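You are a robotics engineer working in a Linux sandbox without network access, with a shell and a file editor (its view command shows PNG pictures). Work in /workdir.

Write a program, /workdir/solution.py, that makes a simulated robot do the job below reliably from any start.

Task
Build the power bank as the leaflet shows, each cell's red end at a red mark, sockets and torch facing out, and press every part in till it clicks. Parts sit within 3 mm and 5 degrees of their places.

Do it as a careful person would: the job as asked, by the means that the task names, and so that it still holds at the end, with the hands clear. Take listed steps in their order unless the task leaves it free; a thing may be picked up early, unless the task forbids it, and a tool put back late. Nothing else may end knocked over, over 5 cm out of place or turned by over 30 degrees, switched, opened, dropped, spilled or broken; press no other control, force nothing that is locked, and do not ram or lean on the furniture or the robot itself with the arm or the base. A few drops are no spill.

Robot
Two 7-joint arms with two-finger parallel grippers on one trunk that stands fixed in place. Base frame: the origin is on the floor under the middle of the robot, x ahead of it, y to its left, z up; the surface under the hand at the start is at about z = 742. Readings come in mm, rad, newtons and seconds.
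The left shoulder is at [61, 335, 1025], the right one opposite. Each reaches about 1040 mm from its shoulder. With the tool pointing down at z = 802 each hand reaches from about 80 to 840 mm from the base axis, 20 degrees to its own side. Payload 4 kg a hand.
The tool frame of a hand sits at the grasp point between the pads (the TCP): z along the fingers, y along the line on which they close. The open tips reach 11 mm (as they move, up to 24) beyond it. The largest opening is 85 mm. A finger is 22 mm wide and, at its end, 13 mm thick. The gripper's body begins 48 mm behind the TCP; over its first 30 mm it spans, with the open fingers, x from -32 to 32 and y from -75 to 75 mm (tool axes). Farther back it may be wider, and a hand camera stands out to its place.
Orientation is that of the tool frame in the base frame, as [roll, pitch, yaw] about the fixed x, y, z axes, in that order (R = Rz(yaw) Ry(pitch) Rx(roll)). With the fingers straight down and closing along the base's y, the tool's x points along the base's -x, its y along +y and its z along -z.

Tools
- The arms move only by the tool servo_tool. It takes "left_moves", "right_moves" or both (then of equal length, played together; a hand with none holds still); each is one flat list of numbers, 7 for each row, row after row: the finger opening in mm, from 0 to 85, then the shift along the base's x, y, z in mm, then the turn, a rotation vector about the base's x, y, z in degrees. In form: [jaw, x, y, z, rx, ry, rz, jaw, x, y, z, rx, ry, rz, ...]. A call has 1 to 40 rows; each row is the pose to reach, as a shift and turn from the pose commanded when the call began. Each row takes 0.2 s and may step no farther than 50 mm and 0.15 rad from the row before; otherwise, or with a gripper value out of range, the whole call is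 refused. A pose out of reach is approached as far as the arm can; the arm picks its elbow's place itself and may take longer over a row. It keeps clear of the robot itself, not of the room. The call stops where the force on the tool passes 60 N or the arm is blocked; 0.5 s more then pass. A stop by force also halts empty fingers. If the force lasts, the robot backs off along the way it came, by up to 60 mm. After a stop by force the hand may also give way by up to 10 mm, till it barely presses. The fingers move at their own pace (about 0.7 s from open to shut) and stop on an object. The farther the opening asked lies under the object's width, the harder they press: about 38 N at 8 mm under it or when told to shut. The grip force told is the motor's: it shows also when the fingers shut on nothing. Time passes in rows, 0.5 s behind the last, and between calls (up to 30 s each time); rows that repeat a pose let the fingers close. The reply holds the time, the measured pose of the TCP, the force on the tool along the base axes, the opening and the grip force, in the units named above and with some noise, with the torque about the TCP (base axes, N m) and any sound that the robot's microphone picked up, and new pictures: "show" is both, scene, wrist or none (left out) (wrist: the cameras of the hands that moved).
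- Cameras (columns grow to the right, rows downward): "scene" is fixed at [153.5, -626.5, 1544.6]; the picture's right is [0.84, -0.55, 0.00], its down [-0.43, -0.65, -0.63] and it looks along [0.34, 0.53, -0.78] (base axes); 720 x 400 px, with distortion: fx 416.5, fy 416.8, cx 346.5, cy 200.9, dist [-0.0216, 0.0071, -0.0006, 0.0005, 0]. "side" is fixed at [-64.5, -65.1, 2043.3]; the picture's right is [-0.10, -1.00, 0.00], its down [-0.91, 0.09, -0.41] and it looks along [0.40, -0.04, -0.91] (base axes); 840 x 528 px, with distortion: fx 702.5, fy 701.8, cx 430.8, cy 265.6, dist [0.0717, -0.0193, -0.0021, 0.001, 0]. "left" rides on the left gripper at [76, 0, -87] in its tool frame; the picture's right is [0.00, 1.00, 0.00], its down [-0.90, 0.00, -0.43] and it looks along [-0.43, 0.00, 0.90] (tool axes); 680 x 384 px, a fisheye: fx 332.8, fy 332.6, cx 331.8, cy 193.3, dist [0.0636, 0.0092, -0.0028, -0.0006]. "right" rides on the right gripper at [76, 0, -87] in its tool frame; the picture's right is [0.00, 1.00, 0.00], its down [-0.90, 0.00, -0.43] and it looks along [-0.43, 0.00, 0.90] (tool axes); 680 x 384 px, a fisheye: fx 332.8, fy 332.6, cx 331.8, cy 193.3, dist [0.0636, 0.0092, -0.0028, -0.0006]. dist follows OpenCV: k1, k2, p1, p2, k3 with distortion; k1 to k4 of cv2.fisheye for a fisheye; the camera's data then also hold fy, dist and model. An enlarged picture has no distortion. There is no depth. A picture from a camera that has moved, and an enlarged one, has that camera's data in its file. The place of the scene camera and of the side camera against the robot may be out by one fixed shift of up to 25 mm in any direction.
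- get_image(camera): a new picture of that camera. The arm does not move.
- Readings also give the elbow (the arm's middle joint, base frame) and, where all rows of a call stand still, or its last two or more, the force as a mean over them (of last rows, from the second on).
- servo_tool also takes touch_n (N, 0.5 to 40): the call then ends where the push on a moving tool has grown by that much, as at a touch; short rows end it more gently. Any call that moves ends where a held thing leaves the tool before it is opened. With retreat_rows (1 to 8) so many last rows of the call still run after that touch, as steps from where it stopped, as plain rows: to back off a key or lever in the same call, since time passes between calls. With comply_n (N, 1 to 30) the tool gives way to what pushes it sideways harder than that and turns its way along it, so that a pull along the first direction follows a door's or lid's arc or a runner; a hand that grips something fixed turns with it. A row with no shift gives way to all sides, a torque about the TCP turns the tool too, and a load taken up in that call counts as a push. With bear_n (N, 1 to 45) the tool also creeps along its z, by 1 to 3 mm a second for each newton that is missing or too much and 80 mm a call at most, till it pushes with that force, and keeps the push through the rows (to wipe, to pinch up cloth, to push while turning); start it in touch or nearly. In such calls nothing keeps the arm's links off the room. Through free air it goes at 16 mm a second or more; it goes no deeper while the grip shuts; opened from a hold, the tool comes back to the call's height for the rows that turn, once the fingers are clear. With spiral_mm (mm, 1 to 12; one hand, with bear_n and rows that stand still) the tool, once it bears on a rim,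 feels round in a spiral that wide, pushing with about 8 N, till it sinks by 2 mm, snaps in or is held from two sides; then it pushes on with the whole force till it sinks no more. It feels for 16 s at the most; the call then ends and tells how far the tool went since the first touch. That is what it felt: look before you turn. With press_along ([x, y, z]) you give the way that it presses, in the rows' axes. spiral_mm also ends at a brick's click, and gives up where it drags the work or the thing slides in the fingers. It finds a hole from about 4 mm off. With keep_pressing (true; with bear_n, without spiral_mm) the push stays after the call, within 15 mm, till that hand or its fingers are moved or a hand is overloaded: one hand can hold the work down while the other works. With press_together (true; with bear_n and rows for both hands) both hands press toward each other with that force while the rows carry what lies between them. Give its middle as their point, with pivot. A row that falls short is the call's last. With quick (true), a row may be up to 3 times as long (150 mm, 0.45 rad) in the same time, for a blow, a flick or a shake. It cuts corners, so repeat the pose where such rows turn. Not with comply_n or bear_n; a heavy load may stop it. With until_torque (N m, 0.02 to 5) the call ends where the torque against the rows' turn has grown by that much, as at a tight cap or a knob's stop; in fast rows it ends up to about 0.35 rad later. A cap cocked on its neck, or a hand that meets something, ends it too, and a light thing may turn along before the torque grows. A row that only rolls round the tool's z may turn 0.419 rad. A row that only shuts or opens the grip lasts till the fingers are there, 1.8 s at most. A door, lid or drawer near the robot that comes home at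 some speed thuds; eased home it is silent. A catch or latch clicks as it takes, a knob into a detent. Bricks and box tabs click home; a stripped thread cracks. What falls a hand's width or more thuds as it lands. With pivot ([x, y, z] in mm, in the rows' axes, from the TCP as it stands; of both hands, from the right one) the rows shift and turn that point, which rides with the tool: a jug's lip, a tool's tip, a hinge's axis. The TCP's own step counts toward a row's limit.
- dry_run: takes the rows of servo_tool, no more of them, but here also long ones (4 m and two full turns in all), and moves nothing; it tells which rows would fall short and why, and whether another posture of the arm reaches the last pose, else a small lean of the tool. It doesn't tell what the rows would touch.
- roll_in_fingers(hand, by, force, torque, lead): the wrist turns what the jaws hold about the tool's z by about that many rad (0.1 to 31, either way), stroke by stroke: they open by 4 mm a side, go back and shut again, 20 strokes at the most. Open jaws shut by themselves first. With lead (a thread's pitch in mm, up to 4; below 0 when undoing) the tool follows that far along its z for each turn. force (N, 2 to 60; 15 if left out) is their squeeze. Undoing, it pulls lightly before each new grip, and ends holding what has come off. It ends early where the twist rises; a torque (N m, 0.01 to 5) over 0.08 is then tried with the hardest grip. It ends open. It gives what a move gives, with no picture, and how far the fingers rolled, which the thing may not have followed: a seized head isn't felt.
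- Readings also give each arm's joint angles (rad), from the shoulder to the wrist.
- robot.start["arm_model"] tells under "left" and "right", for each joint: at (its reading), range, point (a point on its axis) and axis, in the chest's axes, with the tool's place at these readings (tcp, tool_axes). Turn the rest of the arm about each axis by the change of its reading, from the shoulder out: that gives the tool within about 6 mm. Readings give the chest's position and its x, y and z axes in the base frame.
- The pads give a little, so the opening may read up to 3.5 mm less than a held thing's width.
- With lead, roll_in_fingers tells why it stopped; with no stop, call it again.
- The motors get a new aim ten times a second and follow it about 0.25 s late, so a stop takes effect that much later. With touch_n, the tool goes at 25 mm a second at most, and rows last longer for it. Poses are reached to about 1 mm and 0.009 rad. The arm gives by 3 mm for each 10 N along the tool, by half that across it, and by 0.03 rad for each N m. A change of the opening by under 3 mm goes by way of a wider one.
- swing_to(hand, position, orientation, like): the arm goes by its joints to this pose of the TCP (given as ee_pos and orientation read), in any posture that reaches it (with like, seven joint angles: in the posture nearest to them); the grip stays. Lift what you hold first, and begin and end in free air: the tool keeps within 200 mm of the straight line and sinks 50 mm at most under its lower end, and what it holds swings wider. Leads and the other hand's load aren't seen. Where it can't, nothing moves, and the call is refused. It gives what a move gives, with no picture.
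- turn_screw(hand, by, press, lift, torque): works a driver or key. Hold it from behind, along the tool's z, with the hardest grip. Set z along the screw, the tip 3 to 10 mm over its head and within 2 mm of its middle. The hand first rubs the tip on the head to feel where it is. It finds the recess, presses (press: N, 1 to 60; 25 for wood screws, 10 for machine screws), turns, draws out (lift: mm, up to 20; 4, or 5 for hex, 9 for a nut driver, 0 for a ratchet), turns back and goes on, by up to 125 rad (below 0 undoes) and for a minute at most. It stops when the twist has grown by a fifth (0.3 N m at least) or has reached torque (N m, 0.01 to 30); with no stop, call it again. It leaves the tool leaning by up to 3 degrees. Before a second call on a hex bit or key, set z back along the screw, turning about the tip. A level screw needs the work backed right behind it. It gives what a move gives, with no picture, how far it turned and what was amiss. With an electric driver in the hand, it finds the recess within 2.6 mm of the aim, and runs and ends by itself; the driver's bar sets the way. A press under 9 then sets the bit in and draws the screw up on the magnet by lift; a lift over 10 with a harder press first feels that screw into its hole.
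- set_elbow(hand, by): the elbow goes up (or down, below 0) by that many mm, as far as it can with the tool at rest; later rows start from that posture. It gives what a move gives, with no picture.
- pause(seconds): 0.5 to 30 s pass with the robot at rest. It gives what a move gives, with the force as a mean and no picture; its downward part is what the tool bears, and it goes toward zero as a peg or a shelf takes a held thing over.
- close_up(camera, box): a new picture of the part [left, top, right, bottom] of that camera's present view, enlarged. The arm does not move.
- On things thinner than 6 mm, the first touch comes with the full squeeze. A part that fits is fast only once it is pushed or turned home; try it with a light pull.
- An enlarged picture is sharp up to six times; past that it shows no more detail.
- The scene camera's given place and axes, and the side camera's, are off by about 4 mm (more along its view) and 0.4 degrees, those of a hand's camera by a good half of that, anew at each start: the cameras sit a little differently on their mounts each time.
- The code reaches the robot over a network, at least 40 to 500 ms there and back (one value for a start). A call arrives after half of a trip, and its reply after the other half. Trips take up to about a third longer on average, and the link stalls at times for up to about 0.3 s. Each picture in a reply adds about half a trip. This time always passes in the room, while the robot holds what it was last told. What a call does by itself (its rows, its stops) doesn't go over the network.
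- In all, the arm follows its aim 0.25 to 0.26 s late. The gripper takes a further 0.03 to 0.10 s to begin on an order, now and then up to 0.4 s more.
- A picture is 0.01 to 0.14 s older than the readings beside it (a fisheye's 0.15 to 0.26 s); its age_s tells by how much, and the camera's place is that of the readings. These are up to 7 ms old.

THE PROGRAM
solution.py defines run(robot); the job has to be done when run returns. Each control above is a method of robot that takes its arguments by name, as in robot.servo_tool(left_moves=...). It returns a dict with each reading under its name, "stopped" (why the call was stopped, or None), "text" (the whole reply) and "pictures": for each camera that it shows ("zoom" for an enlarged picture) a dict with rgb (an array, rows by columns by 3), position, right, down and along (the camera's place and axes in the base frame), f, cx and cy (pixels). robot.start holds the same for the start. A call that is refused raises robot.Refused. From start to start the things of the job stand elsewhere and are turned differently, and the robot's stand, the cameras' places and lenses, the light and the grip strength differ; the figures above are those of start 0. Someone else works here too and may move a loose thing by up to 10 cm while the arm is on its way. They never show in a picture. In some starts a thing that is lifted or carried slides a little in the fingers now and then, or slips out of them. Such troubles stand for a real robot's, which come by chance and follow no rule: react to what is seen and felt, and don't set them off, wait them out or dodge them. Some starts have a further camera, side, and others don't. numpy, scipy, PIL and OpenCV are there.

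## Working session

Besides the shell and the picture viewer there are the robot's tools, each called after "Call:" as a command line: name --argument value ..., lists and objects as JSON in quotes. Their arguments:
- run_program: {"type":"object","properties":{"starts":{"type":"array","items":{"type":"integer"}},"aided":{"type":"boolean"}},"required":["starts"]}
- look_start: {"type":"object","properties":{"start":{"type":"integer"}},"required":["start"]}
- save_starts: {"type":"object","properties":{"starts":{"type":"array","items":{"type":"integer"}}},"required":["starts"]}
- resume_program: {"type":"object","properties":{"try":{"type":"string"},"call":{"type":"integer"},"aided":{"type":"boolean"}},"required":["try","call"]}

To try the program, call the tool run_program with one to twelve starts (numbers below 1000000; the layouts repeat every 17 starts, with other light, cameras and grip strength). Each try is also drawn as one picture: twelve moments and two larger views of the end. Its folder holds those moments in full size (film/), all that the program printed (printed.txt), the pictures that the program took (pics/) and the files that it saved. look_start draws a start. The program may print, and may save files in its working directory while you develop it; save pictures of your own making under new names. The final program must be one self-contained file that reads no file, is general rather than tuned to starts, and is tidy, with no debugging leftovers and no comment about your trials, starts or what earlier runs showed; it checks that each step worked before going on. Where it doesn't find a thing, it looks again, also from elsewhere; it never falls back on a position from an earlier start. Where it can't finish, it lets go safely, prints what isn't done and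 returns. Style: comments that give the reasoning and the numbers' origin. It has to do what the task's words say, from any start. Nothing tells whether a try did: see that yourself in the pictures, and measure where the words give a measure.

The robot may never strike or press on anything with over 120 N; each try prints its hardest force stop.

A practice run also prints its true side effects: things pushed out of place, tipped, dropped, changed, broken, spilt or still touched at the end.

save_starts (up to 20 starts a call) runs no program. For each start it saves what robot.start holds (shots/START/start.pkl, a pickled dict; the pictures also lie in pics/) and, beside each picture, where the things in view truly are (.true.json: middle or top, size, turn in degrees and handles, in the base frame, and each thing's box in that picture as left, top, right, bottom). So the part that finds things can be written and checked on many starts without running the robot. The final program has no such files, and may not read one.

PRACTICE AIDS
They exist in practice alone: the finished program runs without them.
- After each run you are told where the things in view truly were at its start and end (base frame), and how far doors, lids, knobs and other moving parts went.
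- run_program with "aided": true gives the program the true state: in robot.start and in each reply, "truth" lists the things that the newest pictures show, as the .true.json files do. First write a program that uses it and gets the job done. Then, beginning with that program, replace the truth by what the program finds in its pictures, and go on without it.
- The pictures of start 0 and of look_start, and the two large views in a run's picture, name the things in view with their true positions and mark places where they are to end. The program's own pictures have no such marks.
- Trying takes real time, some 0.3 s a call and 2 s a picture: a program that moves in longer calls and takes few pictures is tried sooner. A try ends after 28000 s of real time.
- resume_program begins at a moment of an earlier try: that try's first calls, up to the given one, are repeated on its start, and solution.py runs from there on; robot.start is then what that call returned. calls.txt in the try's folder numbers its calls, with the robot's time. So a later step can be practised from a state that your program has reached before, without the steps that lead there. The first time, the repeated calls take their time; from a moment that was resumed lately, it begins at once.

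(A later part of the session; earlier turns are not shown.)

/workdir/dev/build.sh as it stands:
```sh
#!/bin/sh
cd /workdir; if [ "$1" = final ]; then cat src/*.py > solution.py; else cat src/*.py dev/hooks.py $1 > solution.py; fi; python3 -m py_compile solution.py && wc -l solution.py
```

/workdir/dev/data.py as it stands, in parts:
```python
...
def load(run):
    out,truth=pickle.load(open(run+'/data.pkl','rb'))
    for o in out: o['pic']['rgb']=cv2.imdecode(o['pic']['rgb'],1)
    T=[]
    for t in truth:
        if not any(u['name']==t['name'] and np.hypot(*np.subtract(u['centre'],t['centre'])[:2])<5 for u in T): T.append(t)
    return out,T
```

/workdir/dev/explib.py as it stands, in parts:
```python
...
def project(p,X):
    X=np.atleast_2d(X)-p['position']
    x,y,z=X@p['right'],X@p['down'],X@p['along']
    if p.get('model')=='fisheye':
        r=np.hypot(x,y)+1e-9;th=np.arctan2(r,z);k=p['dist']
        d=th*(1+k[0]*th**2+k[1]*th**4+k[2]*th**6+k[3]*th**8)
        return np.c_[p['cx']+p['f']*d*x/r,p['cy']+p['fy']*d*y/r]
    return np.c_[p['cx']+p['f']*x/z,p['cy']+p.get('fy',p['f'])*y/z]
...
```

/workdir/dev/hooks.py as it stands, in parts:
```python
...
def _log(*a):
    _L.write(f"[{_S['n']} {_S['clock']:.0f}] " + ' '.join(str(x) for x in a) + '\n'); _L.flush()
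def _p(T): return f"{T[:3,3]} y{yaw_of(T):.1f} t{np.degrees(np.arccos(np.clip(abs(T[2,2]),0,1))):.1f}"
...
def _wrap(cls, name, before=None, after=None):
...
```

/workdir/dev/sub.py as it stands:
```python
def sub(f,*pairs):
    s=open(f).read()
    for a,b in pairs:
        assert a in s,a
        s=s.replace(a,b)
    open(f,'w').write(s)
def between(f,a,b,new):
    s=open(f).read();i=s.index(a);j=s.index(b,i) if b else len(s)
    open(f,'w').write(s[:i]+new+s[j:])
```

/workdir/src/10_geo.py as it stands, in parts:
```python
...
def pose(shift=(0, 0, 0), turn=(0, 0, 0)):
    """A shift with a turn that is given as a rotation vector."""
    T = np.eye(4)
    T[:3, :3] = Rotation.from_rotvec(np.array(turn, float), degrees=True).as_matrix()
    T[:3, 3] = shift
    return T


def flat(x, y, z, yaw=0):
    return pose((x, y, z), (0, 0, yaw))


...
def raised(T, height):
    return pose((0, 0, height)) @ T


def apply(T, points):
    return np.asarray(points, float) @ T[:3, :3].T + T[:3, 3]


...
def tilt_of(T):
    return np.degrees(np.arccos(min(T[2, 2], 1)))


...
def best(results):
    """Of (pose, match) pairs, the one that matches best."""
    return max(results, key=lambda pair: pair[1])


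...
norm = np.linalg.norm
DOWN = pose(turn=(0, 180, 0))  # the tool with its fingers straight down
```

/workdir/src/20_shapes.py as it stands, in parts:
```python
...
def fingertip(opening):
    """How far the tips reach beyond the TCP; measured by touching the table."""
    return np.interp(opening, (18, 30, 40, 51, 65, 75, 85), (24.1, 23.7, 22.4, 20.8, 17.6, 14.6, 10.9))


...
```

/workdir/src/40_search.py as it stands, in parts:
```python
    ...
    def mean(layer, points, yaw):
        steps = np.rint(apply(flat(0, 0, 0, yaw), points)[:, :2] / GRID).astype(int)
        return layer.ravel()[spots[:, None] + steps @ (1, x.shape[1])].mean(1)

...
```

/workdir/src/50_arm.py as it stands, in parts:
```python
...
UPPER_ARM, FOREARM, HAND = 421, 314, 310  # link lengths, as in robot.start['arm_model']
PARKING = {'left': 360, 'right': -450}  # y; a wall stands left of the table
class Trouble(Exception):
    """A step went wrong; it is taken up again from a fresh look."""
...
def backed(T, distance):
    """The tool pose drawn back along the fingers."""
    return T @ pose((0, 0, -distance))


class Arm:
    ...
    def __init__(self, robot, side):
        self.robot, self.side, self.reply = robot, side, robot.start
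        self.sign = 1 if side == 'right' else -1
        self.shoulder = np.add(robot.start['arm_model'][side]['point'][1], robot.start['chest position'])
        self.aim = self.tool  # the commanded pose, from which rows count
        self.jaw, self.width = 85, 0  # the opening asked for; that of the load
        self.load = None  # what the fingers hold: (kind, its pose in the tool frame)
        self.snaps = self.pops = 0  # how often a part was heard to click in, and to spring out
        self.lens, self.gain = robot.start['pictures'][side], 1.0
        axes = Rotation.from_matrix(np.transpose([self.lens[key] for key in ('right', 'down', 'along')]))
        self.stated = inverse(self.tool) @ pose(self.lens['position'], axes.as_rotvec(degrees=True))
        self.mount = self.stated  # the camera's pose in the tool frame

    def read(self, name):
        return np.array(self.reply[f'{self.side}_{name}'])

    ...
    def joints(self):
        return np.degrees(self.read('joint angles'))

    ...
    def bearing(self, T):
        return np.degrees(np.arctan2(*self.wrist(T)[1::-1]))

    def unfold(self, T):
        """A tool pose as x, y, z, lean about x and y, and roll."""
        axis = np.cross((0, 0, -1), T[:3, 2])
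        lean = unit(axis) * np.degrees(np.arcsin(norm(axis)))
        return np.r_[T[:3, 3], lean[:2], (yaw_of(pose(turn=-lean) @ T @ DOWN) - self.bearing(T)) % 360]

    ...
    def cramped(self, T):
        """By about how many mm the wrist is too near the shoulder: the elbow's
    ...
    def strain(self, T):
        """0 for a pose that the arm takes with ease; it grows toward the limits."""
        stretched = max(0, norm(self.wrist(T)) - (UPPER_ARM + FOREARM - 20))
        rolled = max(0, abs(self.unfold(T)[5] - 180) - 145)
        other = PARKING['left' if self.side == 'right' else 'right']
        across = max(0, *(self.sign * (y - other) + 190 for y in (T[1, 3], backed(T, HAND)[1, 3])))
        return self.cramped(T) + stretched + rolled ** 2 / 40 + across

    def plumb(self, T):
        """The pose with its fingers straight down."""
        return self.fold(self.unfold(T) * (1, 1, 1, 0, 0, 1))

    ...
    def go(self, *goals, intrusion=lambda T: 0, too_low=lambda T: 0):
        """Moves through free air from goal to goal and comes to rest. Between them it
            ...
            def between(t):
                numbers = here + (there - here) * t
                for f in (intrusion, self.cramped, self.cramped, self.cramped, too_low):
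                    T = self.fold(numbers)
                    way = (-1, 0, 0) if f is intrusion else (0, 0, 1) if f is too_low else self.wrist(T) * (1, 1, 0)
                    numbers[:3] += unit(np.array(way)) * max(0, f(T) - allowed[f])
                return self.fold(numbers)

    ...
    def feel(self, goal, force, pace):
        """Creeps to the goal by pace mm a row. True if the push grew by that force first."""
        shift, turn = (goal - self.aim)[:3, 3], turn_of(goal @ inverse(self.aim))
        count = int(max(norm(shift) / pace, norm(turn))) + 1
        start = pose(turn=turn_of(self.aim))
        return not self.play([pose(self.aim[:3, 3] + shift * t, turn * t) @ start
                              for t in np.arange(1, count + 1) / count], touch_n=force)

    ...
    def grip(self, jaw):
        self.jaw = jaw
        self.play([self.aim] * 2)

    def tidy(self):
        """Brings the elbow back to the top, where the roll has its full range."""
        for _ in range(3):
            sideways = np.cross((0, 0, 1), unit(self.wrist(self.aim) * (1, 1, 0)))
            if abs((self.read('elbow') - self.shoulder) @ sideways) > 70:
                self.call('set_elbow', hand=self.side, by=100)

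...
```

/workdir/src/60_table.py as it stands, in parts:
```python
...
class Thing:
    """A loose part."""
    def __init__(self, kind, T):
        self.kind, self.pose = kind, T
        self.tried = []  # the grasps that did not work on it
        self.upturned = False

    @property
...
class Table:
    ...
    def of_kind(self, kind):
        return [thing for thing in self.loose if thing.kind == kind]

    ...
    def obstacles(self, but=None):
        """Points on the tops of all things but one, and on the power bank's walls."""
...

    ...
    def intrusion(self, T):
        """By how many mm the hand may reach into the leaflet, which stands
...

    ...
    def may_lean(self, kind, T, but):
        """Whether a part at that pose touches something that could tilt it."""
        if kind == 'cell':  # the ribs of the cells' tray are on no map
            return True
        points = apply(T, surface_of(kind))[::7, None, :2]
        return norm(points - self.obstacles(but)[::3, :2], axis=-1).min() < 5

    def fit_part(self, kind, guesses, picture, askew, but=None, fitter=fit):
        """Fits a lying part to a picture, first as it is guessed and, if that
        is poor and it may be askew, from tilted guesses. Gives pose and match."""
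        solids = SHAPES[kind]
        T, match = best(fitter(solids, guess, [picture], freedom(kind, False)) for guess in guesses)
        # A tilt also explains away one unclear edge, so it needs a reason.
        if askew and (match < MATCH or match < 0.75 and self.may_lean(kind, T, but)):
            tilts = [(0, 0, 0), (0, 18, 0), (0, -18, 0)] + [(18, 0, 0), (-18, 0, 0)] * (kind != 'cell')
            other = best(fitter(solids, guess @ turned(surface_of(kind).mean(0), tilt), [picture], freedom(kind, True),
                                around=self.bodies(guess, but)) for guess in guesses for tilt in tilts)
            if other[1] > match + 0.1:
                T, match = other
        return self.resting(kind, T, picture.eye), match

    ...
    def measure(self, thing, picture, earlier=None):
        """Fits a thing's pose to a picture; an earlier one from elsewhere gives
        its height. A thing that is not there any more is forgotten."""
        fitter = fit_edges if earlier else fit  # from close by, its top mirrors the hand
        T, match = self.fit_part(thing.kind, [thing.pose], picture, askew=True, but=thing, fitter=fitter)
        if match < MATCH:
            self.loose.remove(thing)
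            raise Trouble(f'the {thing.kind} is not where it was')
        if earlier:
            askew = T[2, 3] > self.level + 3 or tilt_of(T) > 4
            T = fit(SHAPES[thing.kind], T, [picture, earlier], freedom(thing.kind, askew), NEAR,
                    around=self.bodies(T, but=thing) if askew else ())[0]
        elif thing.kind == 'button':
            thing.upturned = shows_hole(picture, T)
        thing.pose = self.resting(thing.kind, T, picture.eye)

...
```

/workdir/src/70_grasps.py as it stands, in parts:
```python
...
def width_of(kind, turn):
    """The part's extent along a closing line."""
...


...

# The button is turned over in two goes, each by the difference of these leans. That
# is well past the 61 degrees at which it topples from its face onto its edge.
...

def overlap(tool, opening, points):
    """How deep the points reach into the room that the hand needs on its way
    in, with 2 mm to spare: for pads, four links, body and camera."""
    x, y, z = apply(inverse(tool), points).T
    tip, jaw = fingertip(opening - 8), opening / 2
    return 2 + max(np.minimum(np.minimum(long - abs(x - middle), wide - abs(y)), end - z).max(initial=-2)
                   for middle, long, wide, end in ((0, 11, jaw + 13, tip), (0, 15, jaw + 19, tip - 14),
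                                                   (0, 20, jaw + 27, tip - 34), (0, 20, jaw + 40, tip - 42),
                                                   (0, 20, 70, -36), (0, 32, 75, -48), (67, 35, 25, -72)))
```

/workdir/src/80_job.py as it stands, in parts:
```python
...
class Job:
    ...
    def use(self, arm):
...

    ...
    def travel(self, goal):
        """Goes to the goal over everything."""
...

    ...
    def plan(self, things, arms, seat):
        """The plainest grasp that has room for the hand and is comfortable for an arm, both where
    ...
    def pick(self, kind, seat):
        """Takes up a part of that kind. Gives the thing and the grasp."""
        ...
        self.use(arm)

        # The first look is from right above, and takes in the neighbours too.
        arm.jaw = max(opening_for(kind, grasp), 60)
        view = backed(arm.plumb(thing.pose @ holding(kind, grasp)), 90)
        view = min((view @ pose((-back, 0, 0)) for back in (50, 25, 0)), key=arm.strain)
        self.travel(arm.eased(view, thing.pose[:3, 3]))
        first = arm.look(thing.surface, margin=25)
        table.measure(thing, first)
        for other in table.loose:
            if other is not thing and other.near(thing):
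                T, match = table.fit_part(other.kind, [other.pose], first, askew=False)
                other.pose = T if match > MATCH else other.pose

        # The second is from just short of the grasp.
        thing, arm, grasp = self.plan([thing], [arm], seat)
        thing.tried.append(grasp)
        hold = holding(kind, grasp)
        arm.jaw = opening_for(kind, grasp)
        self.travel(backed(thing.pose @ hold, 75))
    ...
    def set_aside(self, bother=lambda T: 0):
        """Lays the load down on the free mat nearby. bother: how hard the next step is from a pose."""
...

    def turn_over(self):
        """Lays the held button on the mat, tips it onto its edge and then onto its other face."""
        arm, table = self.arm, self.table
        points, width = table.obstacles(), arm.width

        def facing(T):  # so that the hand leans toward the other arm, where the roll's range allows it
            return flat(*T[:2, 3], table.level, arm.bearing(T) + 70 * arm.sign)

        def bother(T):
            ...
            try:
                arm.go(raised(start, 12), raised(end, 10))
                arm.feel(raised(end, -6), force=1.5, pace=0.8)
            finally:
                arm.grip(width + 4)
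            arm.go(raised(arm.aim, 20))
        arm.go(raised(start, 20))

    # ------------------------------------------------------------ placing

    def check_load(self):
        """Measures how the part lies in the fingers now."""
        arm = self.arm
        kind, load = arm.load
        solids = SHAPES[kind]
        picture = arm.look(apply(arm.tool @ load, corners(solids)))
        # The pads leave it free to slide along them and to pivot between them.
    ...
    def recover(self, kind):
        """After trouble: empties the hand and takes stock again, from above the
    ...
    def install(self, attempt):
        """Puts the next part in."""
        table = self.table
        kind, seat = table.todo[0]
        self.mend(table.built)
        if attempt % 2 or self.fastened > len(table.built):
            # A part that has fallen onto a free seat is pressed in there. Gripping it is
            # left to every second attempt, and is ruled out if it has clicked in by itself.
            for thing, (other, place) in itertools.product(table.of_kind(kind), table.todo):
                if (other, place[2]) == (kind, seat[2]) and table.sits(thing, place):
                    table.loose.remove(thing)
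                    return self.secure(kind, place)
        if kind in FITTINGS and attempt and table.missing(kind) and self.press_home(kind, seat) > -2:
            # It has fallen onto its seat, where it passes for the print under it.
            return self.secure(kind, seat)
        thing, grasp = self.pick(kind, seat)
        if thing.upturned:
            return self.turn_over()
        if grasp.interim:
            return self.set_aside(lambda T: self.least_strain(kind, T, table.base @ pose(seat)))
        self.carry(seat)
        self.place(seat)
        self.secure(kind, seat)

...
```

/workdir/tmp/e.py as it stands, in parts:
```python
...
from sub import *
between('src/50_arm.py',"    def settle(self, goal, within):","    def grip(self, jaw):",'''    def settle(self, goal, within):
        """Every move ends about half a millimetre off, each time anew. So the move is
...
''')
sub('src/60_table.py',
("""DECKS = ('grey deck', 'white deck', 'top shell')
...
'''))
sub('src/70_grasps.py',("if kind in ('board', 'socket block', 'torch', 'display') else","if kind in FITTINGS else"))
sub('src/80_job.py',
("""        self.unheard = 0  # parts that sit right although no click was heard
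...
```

```bash
cd /workdir; python3 - <<'E'
import sys; sys.path[:0]=['dev']
from sub import *
between('src/50_arm.py','''        stretched = max(0, norm(self.wrist(T))''','    def plumb','''        stretched = max(0, norm(self.wrist(T)) - (UPPER_ARM + FOREARM - 20))
        rolled = max(0, abs(self.unfold(T)[5] - 180) - 145)
        # The hand keeps clear of the waiting one, and the wrist of the trunk.
        other, wrist = PARKING['left' if self.side == 'right' else 'right'], backed(T, HAND)[:3, 3]
        across = max(0, *(self.sign * (y - other) + 190 for y in (T[1, 3], wrist[1])))
        return self.cramped(T) + stretched + rolled ** 2 / 40 + across + max(0, 150 - wrist[0])

''')
sub('src/50_arm.py',("""            self.aim = self.tool
            raise Trouble(f'the {self.side} arm did not reach its goal')""","""            self.aim = self.tool
            self.tidy()  # an elbow that has swung toward the trunk blocks every further move
            raise Trouble(f'the {self.side} arm did not reach its goal')"""))
between('src/70_grasps.py','# The button is turned over in two goes','def overlap','''# A button that has fallen hole up is turned over in two goes: onto its edge and on
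# to its other face. Each time it is gripped at one lean of the hand and set down at
# another, well past the 61 and 29 degrees at which it topples. height: of the
# fingertips on its side. shift: along the pads, so that their corner clears the table.
Tipping = collections.namedtuple('Tipping', 'leans height shift')
FROM_FACE, FROM_EDGE = Tipping((-35, 40), 4, -5), Tipping((-15, 35), 5, 0)


def tipping(spot, how):
    """The tool's poses in which a button on that spot is gripped and set down."""
    hold = pose((how.shift, 0, -fingertip(width_of('button', 0))))
    return [raised(spot, how.height) @ DOWN @ pose(turn=(0, lean, 0)) @ hold for lean in how.leans]


''')
sub('src/60_table.py',
("""        self.upturned = False
""","""        self.hole_up = False

    @property
    def on_edge(self):
        return self.kind == 'button' and tilt_of(self.pose) > 45
"""),("thing.upturned = ","thing.hole_up = "),
("""        if kind == 'cell':  # the ribs of the cells' tray are on no map
""","""        if kind in ('cell', 'button'):  # the ribs of the cells' tray are on no map; the button can stand
"""),
("""            other = best(fitter(solids, guess @""","""            tilts += [(90, 0, 0), (0, 90, 0), (64, 64, 0), (64, -64, 0)] * (kind == 'button')
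            other = best(fitter(solids, guess @"""))
between('src/80_job.py','    def turn_over(self):','    # ------------------------------------------------------------ placing','''    def plan_tipping(self, thing):
        """The best way to tip the button where it is. Gives its cost, the arm and the spot with its turn."""
        points, options = self.table.obstacles(but=thing), []
        x, y, z = apply(thing.pose, (0, 0, 4))
        for arm in self.arms:
            if thing.on_edge:
                heading = np.degrees(np.arctan2(*thing.pose[1::-1, 2]))
                how, spots = FROM_EDGE, [flat(x, y, z - 7.25, heading + turn) for turn in (0, 180)]
            else:  # leaning sideways, the wrist passes neither a limit nor its singular posture
                how, spots = FROM_FACE, [flat(x, y, self.table.level, arm.bearing(thing.pose @ DOWN) + 70 * arm.sign)]
            options += [(sum(arm.strain(T) + self.table.intrusion(T) + 3 * overlap(T, 25, points)
                             for T in tipping(spot, how)) + 2 * (arm is not self.arm), arm, spot) for spot in spots]
        return min(options, key=lambda option: option[0])

    def turn_over(self, thing):
        """Tips the button from one face onto the other, or from its edge onto a face."""
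        _, arm, spot = self.plan_tipping(thing)
        self.table.loose.remove(thing)
        self.use(arm)
        width = width_of('button', 0)
        for how in [FROM_EDGE] if thing.on_edge else [FROM_FACE, FROM_EDGE]:
            start, end = tipping(spot, how)
            arm.jaw = width + 10
            self.travel(raised(start, 20))
            arm.feel(start, force=3, pace=2)
            try:
                arm.grip(0)
                if abs(arm.read('opening') - width) > 2:
                    raise Trouble('the fingers did not close on the button')
                arm.go(raised(start, 12), raised(end, 14))
                arm.feel(raised(end, -4), force=1.5, pace=0.8)
            finally:
                arm.grip(width + 4)
            arm.go(raised(arm.aim, 20))
        self.table.loose.append(Thing('button', spot))

''')
sub('src/80_job.py',
("""        table.measure(thing, first)
""","""        table.measure(thing, first)
        if thing.on_edge:
            raise Trouble('the button stands on its edge')
"""),
("""        thing, grasp = self.pick(kind, seat)
        if thing.upturned:
            return self.turn_over()
""","""        for thing in table.of_kind(kind):
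            if thing.on_edge:
                return self.turn_over(thing)
        thing, grasp = self.pick(kind, seat)
        if thing.hole_up:
            self.set_aside(lambda T: self.plan_tipping(Thing(kind, T))[0])
            return self.turn_over(table.loose[-1])
"""))
E
cat > dev/exp8.py <<'E'


# practise: turning the button over, again and again
_sh = shows_hole
def shows_hole(picture, T):
    rings = [[apply(T @ flat(0, 0, 8, turn), (radius, 0, 0)) for turn in range(0, 360, 20)] for radius in (1.5, 5.8)]
    m, r = picture.read(picture.rgb, picture.project(rings)).mean((1, 2)); _log('HOLE', round(m / r, 2), picture.data.get('call')); print('hole', round(m / r, 2), round(tilt_of(T)))
    return _sh(picture, T)
_wrap(Job, 'turn_over', lambda s, t: (_log('turn_over', t.on_edge, _p(t.pose), s.plan_tipping(t)[0]), print('turn', t.on_edge, s.plan_tipping(t)[1].side, round(s.plan_tipping(t)[0]))))
_wrap(Arm, 'grip', after=lambda s, r, jaw: _log('      q', s.side, s.joints.round(), _p(s.tool)))
def _build(job):
    global FROM_EDGE
    table = job.table; edge = FROM_EDGE; plan = ['full', 'full', 'half', 'full left', 'full left', 'half']
    for i in range(16):
        try:
            b = table.of_kind('button')
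            if b and b[0].on_edge: job.turn_over(b[0]); continue
            thing, grasp = job.pick('button', (-30, 0, 64))
            if not plan: break
            what = plan.pop(0); print(what)
            left = 'left' in what
            job.set_aside(lambda T: job.plan_tipping(Thing('button', T))[0] + left * 40 * (job.plan_tipping(Thing('button', T))[1].side != 'left'))
            if what == 'half': FROM_EDGE = Tipping((0, 0), 5, 0)
            try: job.turn_over(table.loose[-1])
            finally: FROM_EDGE = edge
        except Trouble as e:
            print('trouble', e); job.recover('button')
Job.build = _build
E
dev/build.sh dev/exp8.py; awk 'length>120' src/*.py
```

```text
1858 solution.py
```

Call:
run_program --starts '[265,262]'

```text
start 265: the program ran to its end; ended at 1009 s after 461 calls; force stops 0; side effects: none; picture: runs/037_start265/film.png
truly, at the start (base frame, mm): blue bottom shell middle [326.0, 0.0, 751.0], turned -94.0 degrees; green cell middle [228.0, 314.0, 751.0], turned 91.0 degrees; green cell middle [330.0, 260.0, 755.0], turned 90.0 degrees; green cell middle [402.0, 286.0, 755.0], turned 84.0 degrees; green cell middle [491.0, 230.0, 751.0], turned -39.0 degrees; grey cell deck middle [407.0, 3.0, 756.0], turned -89.0 degrees; green cell middle [241.0, 18.0, 751.0], turned -10.0 degrees; green cell middle [305.0, 96.0, 751.0], turned 155.0 degrees; green cell middle [380.0, 170.0, 755.0], turned -90.0 degrees; green cell middle [430.0, 170.0, 755.0], turned 90.0 degrees; white board deck middle [538.0, 49.0, 751.0], turned -91.0 degrees; green charger board middle [315.0, -257.0, 747.0], turned 138.0 degrees; black socket block middle [462.0, -392.0, 745.0], turned 125.0 degrees; yellow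 torch middle [299.0, -144.0, 748.0], turned 17.0 degrees; charge display middle [299.0, -342.0, 747.0], turned -137.0 degrees; blue top shell middle [512.0, -184.0, 752.0], turned -102.0 degrees
truly, at the end (base frame, mm): blue bottom shell middle [326.0, 0.0, 751.0], turned -94.0 degrees; green cell middle [228.0, 314.0, 751.0], turned 91.0 degrees; green cell middle [330.0, 260.0, 755.0], turned 90.0 degrees; green cell middle [402.0, 286.0, 755.0], turned 84.0 degrees; green cell middle [491.0, 230.0, 751.0], turned -39.0 degrees; grey cell deck middle [407.0, 3.0, 756.0], turned -89.0 degrees; green cell middle [241.0, 18.0, 751.0], turned -10.0 degrees; green cell middle [305.0, 96.0, 751.0], turned 155.0 degrees; green cell middle [380.0, 170.0, 755.0], turned -90.0 degrees; green cell middle [430.0, 170.0, 755.0], turned 90.0 degrees; white board deck middle [538.0, 49.0, 751.0], turned -91.0 degrees; green charger board middle [315.0, -257.0, 747.0], turned 138.0 degrees; black socket block middle [462.0, -392.0, 745.0], turned 125.0 degrees; yellow torch middle [299.0, -144.0, 748.0], turned 17.0 degrees; charge display middle [299.0, -342.0, 747.0], turned -137.0 degrees; blue top shell middle [512.0, -184.0, 752.0], turned -102.0 degrees
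hole 1.0 0
full
turn False right 2
trouble the button is not where it was
hole 0.64 0
full
turn False right 2
hole 1.01 14
half
turn False right 0
hole 1.19 71
trouble the button stands on its edge
turn True right 0
trouble the fingers did not close on the button
turn True right 0
hole 0.99 0
full left
turn False left 4
hole 0.47 11
full left
turn False left 2
hole 1.2 76
trouble the button stands on its edge
turn True left 0
trouble the fingers did not close on the button
hole 1.04 0
half
turn False left 2
hole 0.7 87
trouble the button stands on its edge
turn True left 0
hole 1.0 0
The power bank is built.

start 262: the program ran to its end; ended at 622 s after 301 calls; force stops 0; side effects: none; picture: runs/037_start262/film.png
truly, at the start (base frame, mm): blue bottom shell middle [320.0, -58.0, 751.0], turned -94.0 degrees; green cell middle [253.0, 221.0, 751.0], turned -48.0 degrees; green cell middle [393.0, 235.0, 755.0], turned 86.0 degrees; green cell middle [443.0, 232.0, 755.0], turned 86.0 degrees; green cell middle [461.0, 188.0, 755.0], turned -7.0 degrees; grey cell deck middle [405.0, -165.0, 756.0], turned 85.0 degrees; green cell middle [225.0, -58.0, 751.0], turned 134.0 degrees; green cell middle [371.0, 165.0, 757.0], turned -52.0 degrees; green cell middle [334.0, 64.0, 751.0], turned 0.0 degrees; green cell middle [519.0, 84.0, 751.0], turned -170.0 degrees; white board deck middle [521.0, -76.0, 751.0], turned -97.0 degrees; green charger board middle [378.0, -305.0, 747.0], turned -154.0 degrees; black socket block middle [302.0, -428.0, 745.0], turned 116.0 degrees; yellow torch middle [392.0, -43.0, 748.0], turned 104.0 degrees; charge display middle [315.0, -218.0, 747.0], turned 157.0 degrees; blue top shell middle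 [505.0, -298.0, 752.0], turned -95.0 degrees
truly, at the end (base frame, mm): blue bottom shell middle [320.0, -58.0, 751.0], turned -94.0 degrees; green cell middle [253.0, 221.0, 751.0], turned -48.0 degrees; green cell middle [393.0, 235.0, 755.0], turned 86.0 degrees; green cell middle [443.0, 232.0, 755.0], turned 86.0 degrees; green cell middle [461.0, 188.0, 755.0], turned -7.0 degrees; grey cell deck middle [405.0, -165.0, 756.0], turned 85.0 degrees; green cell middle [225.0, -58.0, 751.0], turned 134.0 degrees; green cell middle [371.0, 165.0, 757.0], turned -52.0 degrees; green cell middle [334.0, 64.0, 751.0], turned 0.0 degrees; green cell middle [519.0, 84.0, 751.0], turned -170.0 degrees; white board deck middle [521.0, -76.0, 751.0], turned -97.0 degrees; green charger board middle [378.0, -305.0, 747.0], turned -154.0 degrees; black socket block middle [302.0, -428.0, 745.0], turned 116.0 degrees; yellow torch middle [392.0, -43.0, 748.0], turned 104.0 degrees; charge display middle [311.0, -218.0, 747.0], turned 156.0 degrees; blue top shell middle [505.0, -298.0, 752.0], turned -95.0 degrees
hole 0.99 0
full
turn False right 2
trouble the fingers did not close on the button
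hole 0.54 0
full
turn False right 0
hole 1.13 76
trouble the button stands on its edge
turn True right 10
trouble the fingers did not close on the button
hole 1.0 0
half
turn False right 1
hole 1.28 3
trouble the right arm did not reach its goal
Stopped, as the right arm did not reach its goal. Not put in: cell, cell, cell, cell, grey deck, cell, cell, cell, cell, white deck, board, socket block, torch, display, top shell, button
```

```bash
cd /workdir; for s in 262 265; do echo == $s; sed -n '/turn_over/,$p' runs/037_start$s/trace.txt | grep  "turn_over\|TROUBLE\|scan\|HOLE\|grip\|  q \|feel 3\|feel 1.5\|tidy\| go " | cut -c1-130 | head -$([ $s = 262 ] && echo 75 || echo 62); done; python3 - <<'E'
import pickle
log=pickle.load(open('runs/037_start262/log.pkl','rb'))[0]
for i,(n,k,r) in enumerate(log):
    x={a:b for a,b in r.items() if 'reach' in a}
    if x: print(i+1,n,x)
E
```

```text
== 262
[174 301] turn_over False [ 274.67 -183.21  742.68] y0.0 t0.2 2.0
[178 325]    feel 3 touch tool-goal [ 0.17  0.01 -0.21] z 768.0 F [ 0.9 -0.4  0.8]
[179 326]    grip 0 14.7 F [ 0.5 -0.8  3.6]
[179 326]       q right [ -9.  43.  -1. 141. -73.  33.   6.] [ 276.5 -192.9  768.1] y-75.4 t35.0
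[181 337]    feel 1.5 touch tool-goal [-0.66 -0.59 10.95] z 767.8 F [-0.8 -0.8  0.6]
[182 338]    grip 18 19.2 F [0.4 0.5 0.4]
[182 338]       q right [  93.   54.   40.  119.   -5.   45. -129.] [ 269.1 -165.1  767.8] y-75.4 t39.8
[185 347]    feel 3 free tool-goal [ 0.36 -0.27 -0.68] z 769.2 F [ 1.  -1.2  0.7]
[186 349]    grip 0 0.0 F [-0.1 -0.5 -0.8]
[186 349]       q right [  5.  33. -13. 144. -63.   9. -28.] [ 276.6 -189.5  769.3] y-75.3 t14.7
[187 350]    grip 18 18.9 F [-0.1  0.6  0. ]
[187 350]       q right [  5.  33. -13. 144. -63.   9. -28.] [ 276.6 -189.5  769.3] y-75.3 t14.7
[187 350] TROUBLE in turn_over the fingers did not close on the button
[196 360]   scan - [] + [('button', '[ 270.52 -166.06  742.  ] y0.0 t0.1')]
[200 373] HOLE 0.54 200
[208 384]    grip 0 14.5 F [0.1 0.4 0.2]
[208 384]       q right [ 28.  31. -13. 140.  32.  12. 109.] [ 268.6 -165.9  769.9] y179.8 t0.2
[212 398]    feel 3 touch tool-goal [-1.14 -0.68 10.39] z 769.8 F [ 0.2 -0.2  0.3]
[213 399]    grip 22 21.3 F [ 0.7 -0.2  0.3]
[213 399]       q right [ 31.  30.  -7. 142.  21.   9.  92.] [ 263.6 -176.1  769.8] y149.7 t0.2
[214 400] turn_over False [ 264.84 -176.62  743.99] y0.0 t0.1 0.3651009852514946
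[217 416]    feel 3 touch tool-goal [ 0.75  1.14 -0.21] z 768.0 F [ 0.4 -0.3 -0.8]
[218 417]    grip 0 14.8 F [-0.2 -0.8  0.4]
[218 417]       q right [ -3.  42.   4. 142. -74.  36.   9.] [ 268.3 -184.7  768.3] y-72.7 t35.1
[220 428]    feel 1.5 touch tool-goal [ 0.54  0.03 10.75] z 767.6 F [0.  0.4 0.1]
[221 429]    grip 18 19.1 F [0.2 0.1 0.6]
[221 429]       q right [  94.   53.   36.  119.   -2.   45. -133.] [ 259.8 -158.   767.6] y-73.6 t39.8
[224 438]    feel 3 free tool-goal [-0.74 -0.3  -0.28] z 769.6 F [-0.2  0.8  0.1]
[225 439]    grip 0 14.8 F [-0.5  0.1 -0.2]
[225 439]       q right [  2.  34. -20. 145. -58.   5. -34.] [ 265.8 -182.9  769.6] y-73.1 t14.8
[227 449]    feel 1.5 touch tool-goal [-0.85 -1.31  7.86] z 770.2 F [-0.1  0.   0.5]
[228 450]    grip 18 19.4 F [0.1 0.1 0.5]
[228 450]       q right [  89.   48.   33.  123.    1.   40. -134.] [ 260.7 -164.7  770.4] y-73.2 t35.1
[233 457] HOLE 1.13 233
[233 457] TROUBLE in pick the button stands on its edge
[240 464]   scan - [] + []
[240 464] turn_over True [ 257.17 -166.74  753.07] y51.1 t76.4 9.564430490968078
[243 479]    feel 3 free tool-goal [-0.02  1.12  0.86] z 775.9 F [ 1.2 -0.7 -0.9]
[244 480]    grip 0 0.0 F [0.9 0.7 0.4]
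[244 480]       q right [ 67.  30.  11. 144.  53.  12.  36.] [ 255.2 -164.4  775.9] y145.6 t14.9
[245 481]    grip 18 18.9 F [ 0.  -0.1  0.3]
[245 481]       q right [ 67.  30.  11. 144.  53.  12.  36.] [ 255.2 -164.4  775.9] y145.6 t14.9
[245 481] TROUBLE in turn_over the fingers did not close on the button
[254 490]   scan - [] + [('button', '[ 259.21 -168.65  742.02] y0.0 t0.1')]
[257 495] HOLE 1.0 257
[266 508]    grip 0 14.8 F [0.4 0.5 0.4]
[266 508]       q right [ 34.  30.  -6. 141.  20.  10. 121.] [ 258.3 -167.6  770. ] y-179.8 t0.2
[270 522]    feel 3 touch tool-goal [-0.16  1.13  9.75] z 770.4 F [0.4 0.  0.3]
[271 523]    grip 22 22.2 F [-0.3  0.1  0.7]
[271 523]       q right [ 36.  30.  -3. 142.  10.   9. 101.] [ 257.2 -170.5  770.4] y150.2 t0.1
[272 524] turn_over False [ 257.8  -170.89  743.35] y-0.0 t0.1 1.0674305287964216
[275 539]    feel 3 free tool-goal [-0.96 -0.81 -0.41] z 767.8 F [ 0.5  0.3 -1.1]
[276 540]    grip 0 14.7 F [-0.4  0.4  1.2]
[276 540]       q right [  7.  43.  15. 143. -76.  43.  13.] [ 259.9 -181.   768. ] y-71.2 t35.1
[278 552]    feel 1.5 touch tool-goal [ 0.58  0.21 10.85] z 767.7 F [ 0.1 -0.2 -0.7]
[279 554]    grip 18 19.4 F [-0.2  0.8  0.1]
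[279 554]       q right [  93.   52.   32.  119.    3.   45. -139.] [ 252.1 -152.4  767.7] y-71.2 t40.2
[282 562]    feel 3 free tool-goal [-0.9  -0.61  0.1 ] z 770.8 F [-0.3  0.1 -0.1]
[283 563]    grip 0 15.0 F [-0.8  0.3 -0.4]
[283 563]       q right [ 43.  29.   6. 142. -20.   9. -89.] [ 256.9 -171.5  770.8] y-70.8 t0.2
[285 570]    feel 1.5 touch tool-goal [ 0.3  -1.31  1.2 ] z 767.9 F [-0.6 -1.2  0.5]
[286 572]    grip 18 17.9 F [ 0.3 -0.3 -0.7]
[286 572]       q right [ 42.  30.   5. 142. -20.   8. -88.] [ 258.1 -172.2  767.9] y-70.8 t0.2
[290 577] HOLE 1.28 290
[293 591]    tidy 1 [ 11.  19. -40. 136.  28.  34. 106.] [ 20.  17. -28. 136.  21.  32. 114.] [ 192. -309. 1424.]
[299 614] TROUBLE in go the right arm did not reach its goal
[300 615] TROUBLE in go the right arm did not reach its goal
== 265
[162 295] turn_over False [ 250.35 -123.81  741.24] y0.0 t0.1 2.0
[166 319]    feel 3 touch tool-goal [0.3  0.47 0.19] z 767.9 F [ 0.3 -0.2  0.8]
[167 320]    grip 0 14.8 F [ 1.  -0.2  0.1]
[167 320]       q right [  8.  42.   0. 138. -72.  35.   1.] [ 255.3 -131.9  768.2] y-62.6 t35.1
[169 332]    feel 1.5 touch tool-goal [ 0.08  0.43 11.45] z 767.8 F [ 0.  -0.5 -0.1]
[170 333]    grip 18 19.0 F [-0.6  0.2 -0.2]
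[170 333]       q right [  94.   50.   24.  115.   12.   48. -146.] [ 241.6 -106.2  767.8] y-62.8 t39.8
[173 342]    feel 3 free tool-goal [-0.21 -0.44  0.02] z 769.4 F [-0.1 -0.4 -0.7]
[174 344]    grip 0 14.8 F [ 0.  -0.2 -0.1]
[174 344]       q right [ 16.  34. -18. 140. -36.   8. -58.] [ 253.  -129.8  769.4] y-62.7 t14.6
[176 352]    feel 1.5 touch tool-goal [ 0.06 -0.28  8.26] z 770.1 F [-0.5 -0.2 -0.1]
[177 353]    grip 18 18.0 F [0.2 0.7 0.6]
[177 353]       q right [  93.   47.   27.  118.    8.   43. -140.] [ 244.1 -111.8  770.1] y-62.6 t35.2
[181 359] TROUBLE in pick the button is not where it was
[191 369]   scan - [] + [('button', '[ 245.46 -112.93  741.46] y0.0 t0.1')]
[195 383] HOLE 0.64 195
[202 394]    grip 0 14.2 F [-0.3  1.   1.4]
[202 394]       q right [ 40.  32. -12. 136.  27.  15. 102.] [ 245.1 -112.7  769.1] y179.6 t0.3
[205 407]    feel 3 touch tool-goal [-0.71  0.33  8.9 ] z 769.0 F [ 0.7 -0.2  0.7]
[206 408]    grip 21 21.2 F [-0.3  1.   0. ]
[206 408]       q right [ 42.  31.  -6. 137.  16.  12.  86.] [ 249.8 -124.1  769.2] y149.6 t0.1
[207 409] turn_over False [ 249.31 -123.63  742.  ] y-0.0 t0.1 1.63004305609212
[210 424]    feel 3 free tool-goal [ 0.2  -0.74  0.19] z 767.9 F [-1.3  0.5 -0.1]
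[211 426]    grip 0 14.3 F [-0.1  0.3  1.3]
[211 426]       q right [ 13.  42.   7. 139. -74.  39.   4.] [ 254.1 -133.   768.2] y-62.6 t35.1
[213 438]    feel 1.5 touch tool-goal [ 0.52 -0.1  11.35] z 767.7 F [0.3 0.3 0.6]
[214 439]    grip 18 18.2 F [-0.9  0.  -0.2]
[214 439]       q right [  93.   50.   23.  115.   12.   48. -146.] [ 240.9 -106.6  767.7] y-62.5 t39.8
[217 448]    feel 3 free tool-goal [-0.28 -0.13 -0.18] z 769.2 F [-1.  -0.5  0.2]
[218 449]    grip 0 14.8 F [ 0.3 -0.5  0.6]
[218 449]       q right [ 15.  34. -19. 140. -35.   8. -59.] [ 252.1 -129.5  769.6] y-62.8 t14.9
[220 458]    feel 1.5 touch tool-goal [-0.02 -0.13  8.76] z 770.6 F [ 0.5 -0.7 -0.7]
[221 459]    grip 18 18.9 F [-0.3 -1.1 -0.2]
[221 459]       q right [  93.   47.   26.  119.    9.   43. -141.] [ 242.9 -111.5  770.6] y-62.9 t34.9
[226 466] HOLE 1.01 226
[235 485]    grip 0 14.7 F [-1.2 -0.6  0. ]
[235 485]       q right [ 53.  31.   3. 137.   2.  12.   7.] [ 243.8 -114.2  767.5] y60.0 t1.9
[238 497]    feel 3 touch tool-goal [-0.11 -0.8   8.05] z 767.8 F [ 0.6 -0.6  0.5]
[239 498]    grip 22 21.6 F [-0.3 -0.7  0.3]
[239 498]       q right [ 46.  31.  -1. 138.   1.  11.  12.] [ 250.5 -123.7  767.6] y60.1 t0.3
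[240 499] turn_over False [ 249.92 -124.66  741.15] y-0.0 t0.3 0.0
[242 510]    feel 3 free tool-goal [0.55 0.94 0.09] z 767.8 F [0.3 0.6 0. ]
[243 511]    grip 0 14.8 F [ 0.3 -0.2  0.9]
[243 511]       q right [  6.  42.  -2. 138. -71.  33.   1.] [ 254.9 -132.5  768.1] y-62.9 t34.9
[245 522]    feel 1.5 touch tool-goal [ 0.5   1.29 11.35] z 767.7 F [0.4 0.5 1.8]
[246 524]    grip 18 18.5 F [-0.2  0.1 -0.3]
[246 524]       q right [  93.   50.   23.  114.   12.   49. -147.] [ 241.5 -106.5  767.7] y-62.9 t40.0
[249 532]    feel 3 free tool-goal [-0.51 -0.42  0.2 ] z 770.4 F [0.1 0.  0.1]
[250 533]    grip 0 15.3 F [-0.5 -0.6  0.1]
[250 533]       q right [ 50.  30.   4. 138. -10.  12. -99.] [ 249.4 -125.2  770.5] y-63.0 t0.1
[252 540]    feel 1.5 touch tool-goal [-0.41 -0.12  2.  ] z 768.2 F [ 0.9 -0.1  0.9]
[253 542]    grip 18 18.5 F [ 0.1 -0.3 -0.7]
[253 542]       q right [ 50.  31.   4. 138. -11.  12. -99.] [ 249.5 -124.8  768.2] y-63.0 t0.1
[257 546] HOLE 1.19 257
[257 546] TROUBLE in pick the button stands on its edge
[264 554]   scan - [] + []
[264 554] turn_over True [ 248.78 -125.32  753.12] y18.8 t71.4 0.0
[266 560]    feel 3 free tool-goal [-0.26 -0.1  -0.03] z 775.4 F [-0.6  0.1 -0.3]
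[267 562]    grip 0 11.2 F [0.7 0.5 3.1]
[267 562]       q right [ 14.  33. -21. 142. -41.   6. -60.] [ 250.2 -127.5  776.3] y-68.6 t15.0
[268 563]    grip 18 18.7 F [-0.1 -0.5  0.4]
[268 563]       q right [ 14.  33. -21. 142. -41.   5. -60.] [ 249.7 -128.2  775.3] y-68.6 t15.0
18 set_elbow {'right hand out of reach, approached as far as the arm can': 'row 1'}
23 set_elbow {'right hand out of reach, approached as far as the arm can': 'row 1'}
37 set_elbow {'right hand out of reach, approached as far as the arm can': 'row 1'}
46 set_elbow {'right hand out of reach, approached as far as the arm can': 'row 1'}
107 set_elbow {'left hand out of reach, approached as far as the arm can': 'row 1'}
112 set_elbow {'left hand out of reach, approached as far as the arm can': 'row 1'}
113 set_elbow {'left hand out of reach, approached as far as the arm can': 'row 1'}
125 set_elbow {'left hand out of reach, approached as far as the arm can': 'row 1'}
126 set_elbow {'left hand out of reach, approached as far as the arm can': 'row 1'}
131 set_elbow {'left hand out of reach, approached as far as the arm can': 'row 1'}
132 set_elbow {'left hand out of reach, approached as far as the arm can': 'row 1'}
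159 set_elbow {'left hand out of reach, approached as far as the arm can': 'row 1'}
293 set_elbow {'right hand out of reach, approached as far as the arm can': 'row 1'}
```

```bash
cd /workdir; sed -n '/^\[286 /,$p' runs/037_start262/trace.txt | cut -c1-170; python3 - <<'E'
import pickle,numpy as np
np.set_printoptions(precision=1,suppress=True,linewidth=170)
log=pickle.load(open('runs/037_start262/log.pkl','rb'))[0]
for i in range(294,len(log)):
    n,k,r=log[i]
    print(i+1,n,{a:np.reshape(b,(-1,7))[[-1]].round(1).tolist() for a,b in k.items() if 'moves' in a},len(k.get('right_moves',[]))//7,r['stopped'],r.get('right_ee_pos'),r.get('right_orientation'),np.degrees(r.get('right_joint angles',0)),r.get('right_elbow'),r.get('right_force'),r['clock'])
E
python3 dev/show.py 037_start262 233 290 296; python3 - <<'E'
import cv2
print(cv2.imread('/workdir/tmp/a.png').shape)
E
```

```text
[286 572]    grip 18 17.9 F [ 0.3 -0.3 -0.7]
[286 572]       q right [ 42.  30.   5. 142. -20.   8. -88.] [ 258.1 -172.2  767.9] y-70.8 t0.2
[287 573] pick
[287 573]   plan right [1.5 0.  0.  6.  5.  0.  0.  0. ] [ 257.8  -170.89  741.6 ] y109.0 t0.0 ov 0.0 tool [-5. -2. 64.]
[290 577]    fit button m0.38 e0.44 [ 257.12 -168.71  741.64] y109.0 t0.0 d [ 2.28 -0.06  0.04] [ 0.04  0.01 -0.  ] pic [290]
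[290 577]    fit button m0.51 e0.58 [ 257.74 -169.39  747.29] y109.0 t2.9 d [ 1.44 -0.43  5.69] [-0.76  2.85  0.01] pic [290]
[290 577]    fit button m0.43 e0.46 [ 258.43 -171.11  748.48] y109.0 t19.5 d [-0.05 -0.52  6.81] [-1.67  1.4   0.04] pic [290]
[290 577]    fit button m0.32 e0.39 [ 256.95 -167.53  748.77] y109.0 t17.3 d [ 3.02 -0.28  6.14] [ 0.26  0.74 -0.  ] pic [290]
[290 577]    fit button m0.30 e0.34 [ 255.51 -167.04  742.  ] y109.9 t14.0 d [ 4.38 -1.48  0.48] [-4.1   1.64  0.48] pic [290]
[290 577]    fit button m0.37 e0.40 [ 257.86 -165.49  740.54] y110.2 t16.5 d [ 5.09  1.08 -1.18] [ 2.62 -5.84 -0.51] pic [290]
[290 577]    fit button m0.23 e0.27 [ 250.04 -171.83  749.29] y111.8 t87.1 d [ 1.63 -0.32  0.34] [-2.92  2.81  0.01] pic [290]
[290 577]    fit button m0.00 e0.16 [ 259.49 -174.62  752.81] y109.6 t89.9 d [-3.22 -0.38  3.93] [-0.08 -0.12  0.  ] pic [290]
[290 577]    fit button m0.01 e0.29 [ 256.62 -172.98  750.24] y169.0 t84.5 d [-0.33  0.54  5.59] [-3.19 10.37  0.17] pic [290]
[290 577]    fit button m0.20 e0.25 [ 253.5  -165.11  749.27] y62.9 t87.3 d [ 2.05 -2.62  1.59] [-4.87 -0.36  0.02] pic [290]
[290 577] HOLE 1.28 290
[290 577]   plan right [0. 0. 0. 6. 0. 0. 0. 0.] [ 257.74 -169.39  747.29] y0.1 t2.9 ov 0.0 tool [ -2.  -2. 317.]
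[293 591]    tidy 1 [ 11.  19. -40. 136.  28.  34. 106.] [ 20.  17. -28. 136.  21.  32. 114.] [ 192. -309. 1424.]
[294 594]    feel 5 free tool-goal [-0.88 -0.04 -0.52] z 801.3 F [0.2 0.1 0.3]
[294 594]    settle 1.2 n 0 [-0.88 -0.04 -0.52] [ 0.06 -0.08 -0.16]
[297 596]    fit button m0.37 e0.48 [ 256.51 -168.27  747.19] y0.1 t3.0 d [-1.23  1.12 -0.01] [-0.03 -0.   -0.  ] pic [297]
[297 596]    fit button m0.55 e0.57 [ 261.74 -166.91  736.08] y0.4 t5.7 d [  3.68   2.95 -11.2 ] [8.   0.27 0.3 ] pic [297]
[297 596]    fit button m0.43 e0.46 [ 258.35 -167.05  739.62] y-1.2 t20.9 d [ 5.18  2.67 -6.69] [ 3.27  4.6  -0.41] pic [297]
[297 596]    fit button m0.53 e0.60 [ 256.25 -166.79  748.47] y0.6 t28.7 d [-3.44  2.55  2.11] [ 0.34 -8.94 -0.63] pic [297]
[297 596]    fit button m0.42 e0.43 [ 258.59 -166.34  741.62] y-0.4 t7.7 d [ 0.68 -1.06 -5.91] [-7.89  0.47 -0.63] pic [297]
[297 596]    fit button m0.50 e0.57 [ 260.95 -168.06  737.53] y-0.3 t21.0 d [ 2.93  7.15 -8.37] [-0.56  1.19  0.06] pic [297]
[297 596]    fit button m0.99 e1.00 [ 254.32 -163.64  750.38] y7.3 t67.1 d [-3.33 -4.58  2.38] [-20.29   7.45   0.01] pic [297]
[297 596]    fit button m0.01 e0.48 [ 252.92 -166.66  747.89] y-102.7 t89.6 d [7.13 2.69 3.21] [ 4.9   2.23 -0.32] pic [297]
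[297 596]    fit button m0.03 e0.98 [ 253.4  -163.32  751.5 ] y28.2 t86.5 d [ 3.29 -1.62  0.89] [ 18.6  -10.1   -0.02] pic [297]
[297 596]    fit button m0.32 e0.37 [ 258.81 -164.88  750.03] y-48.1 t87.6 d [-5.26 -2.02  4.12] [-5.88 -2.17  0.21] pic [297]
[297 596]    fit button m0.74 e0.75 [ 256.5  -163.72  746.78] y5.9 t65.0 d [ 2.32 -3.34 -1.07] [-2.12 -0.36  0.  ] pic [297, 290]
[299 614] TROUBLE in go the right arm did not reach its goal
[299 614] recover
[300 615] TROUBLE in go the right arm did not reach its goal
[301 622] real 442 cpu 41
295 pause {} 0 None [255.6, -166.8, 801.7] [-3.1, 0.032, 3.14] [ 28.5  24.7 -18.8 139.5  32.3  20.3 103.5] [218.2, -251.9, 1408.4] [0.0, -0.3, -1.3] 594.8
296 pause {} 0 None [255.5, -166.9, 801.7] [-3.1, 0.032, 3.14] [ 28.5  24.7 -18.8 139.6  32.3  20.3 103.5] [218.2, -251.9, 1408.4] [-1.0, -0.6, -0.4] 595.8
(1040, 1040, 3)Traceback (most recent call last):
  File "<stdin>", line 6, in <module>
KeyError: 'clock'
```

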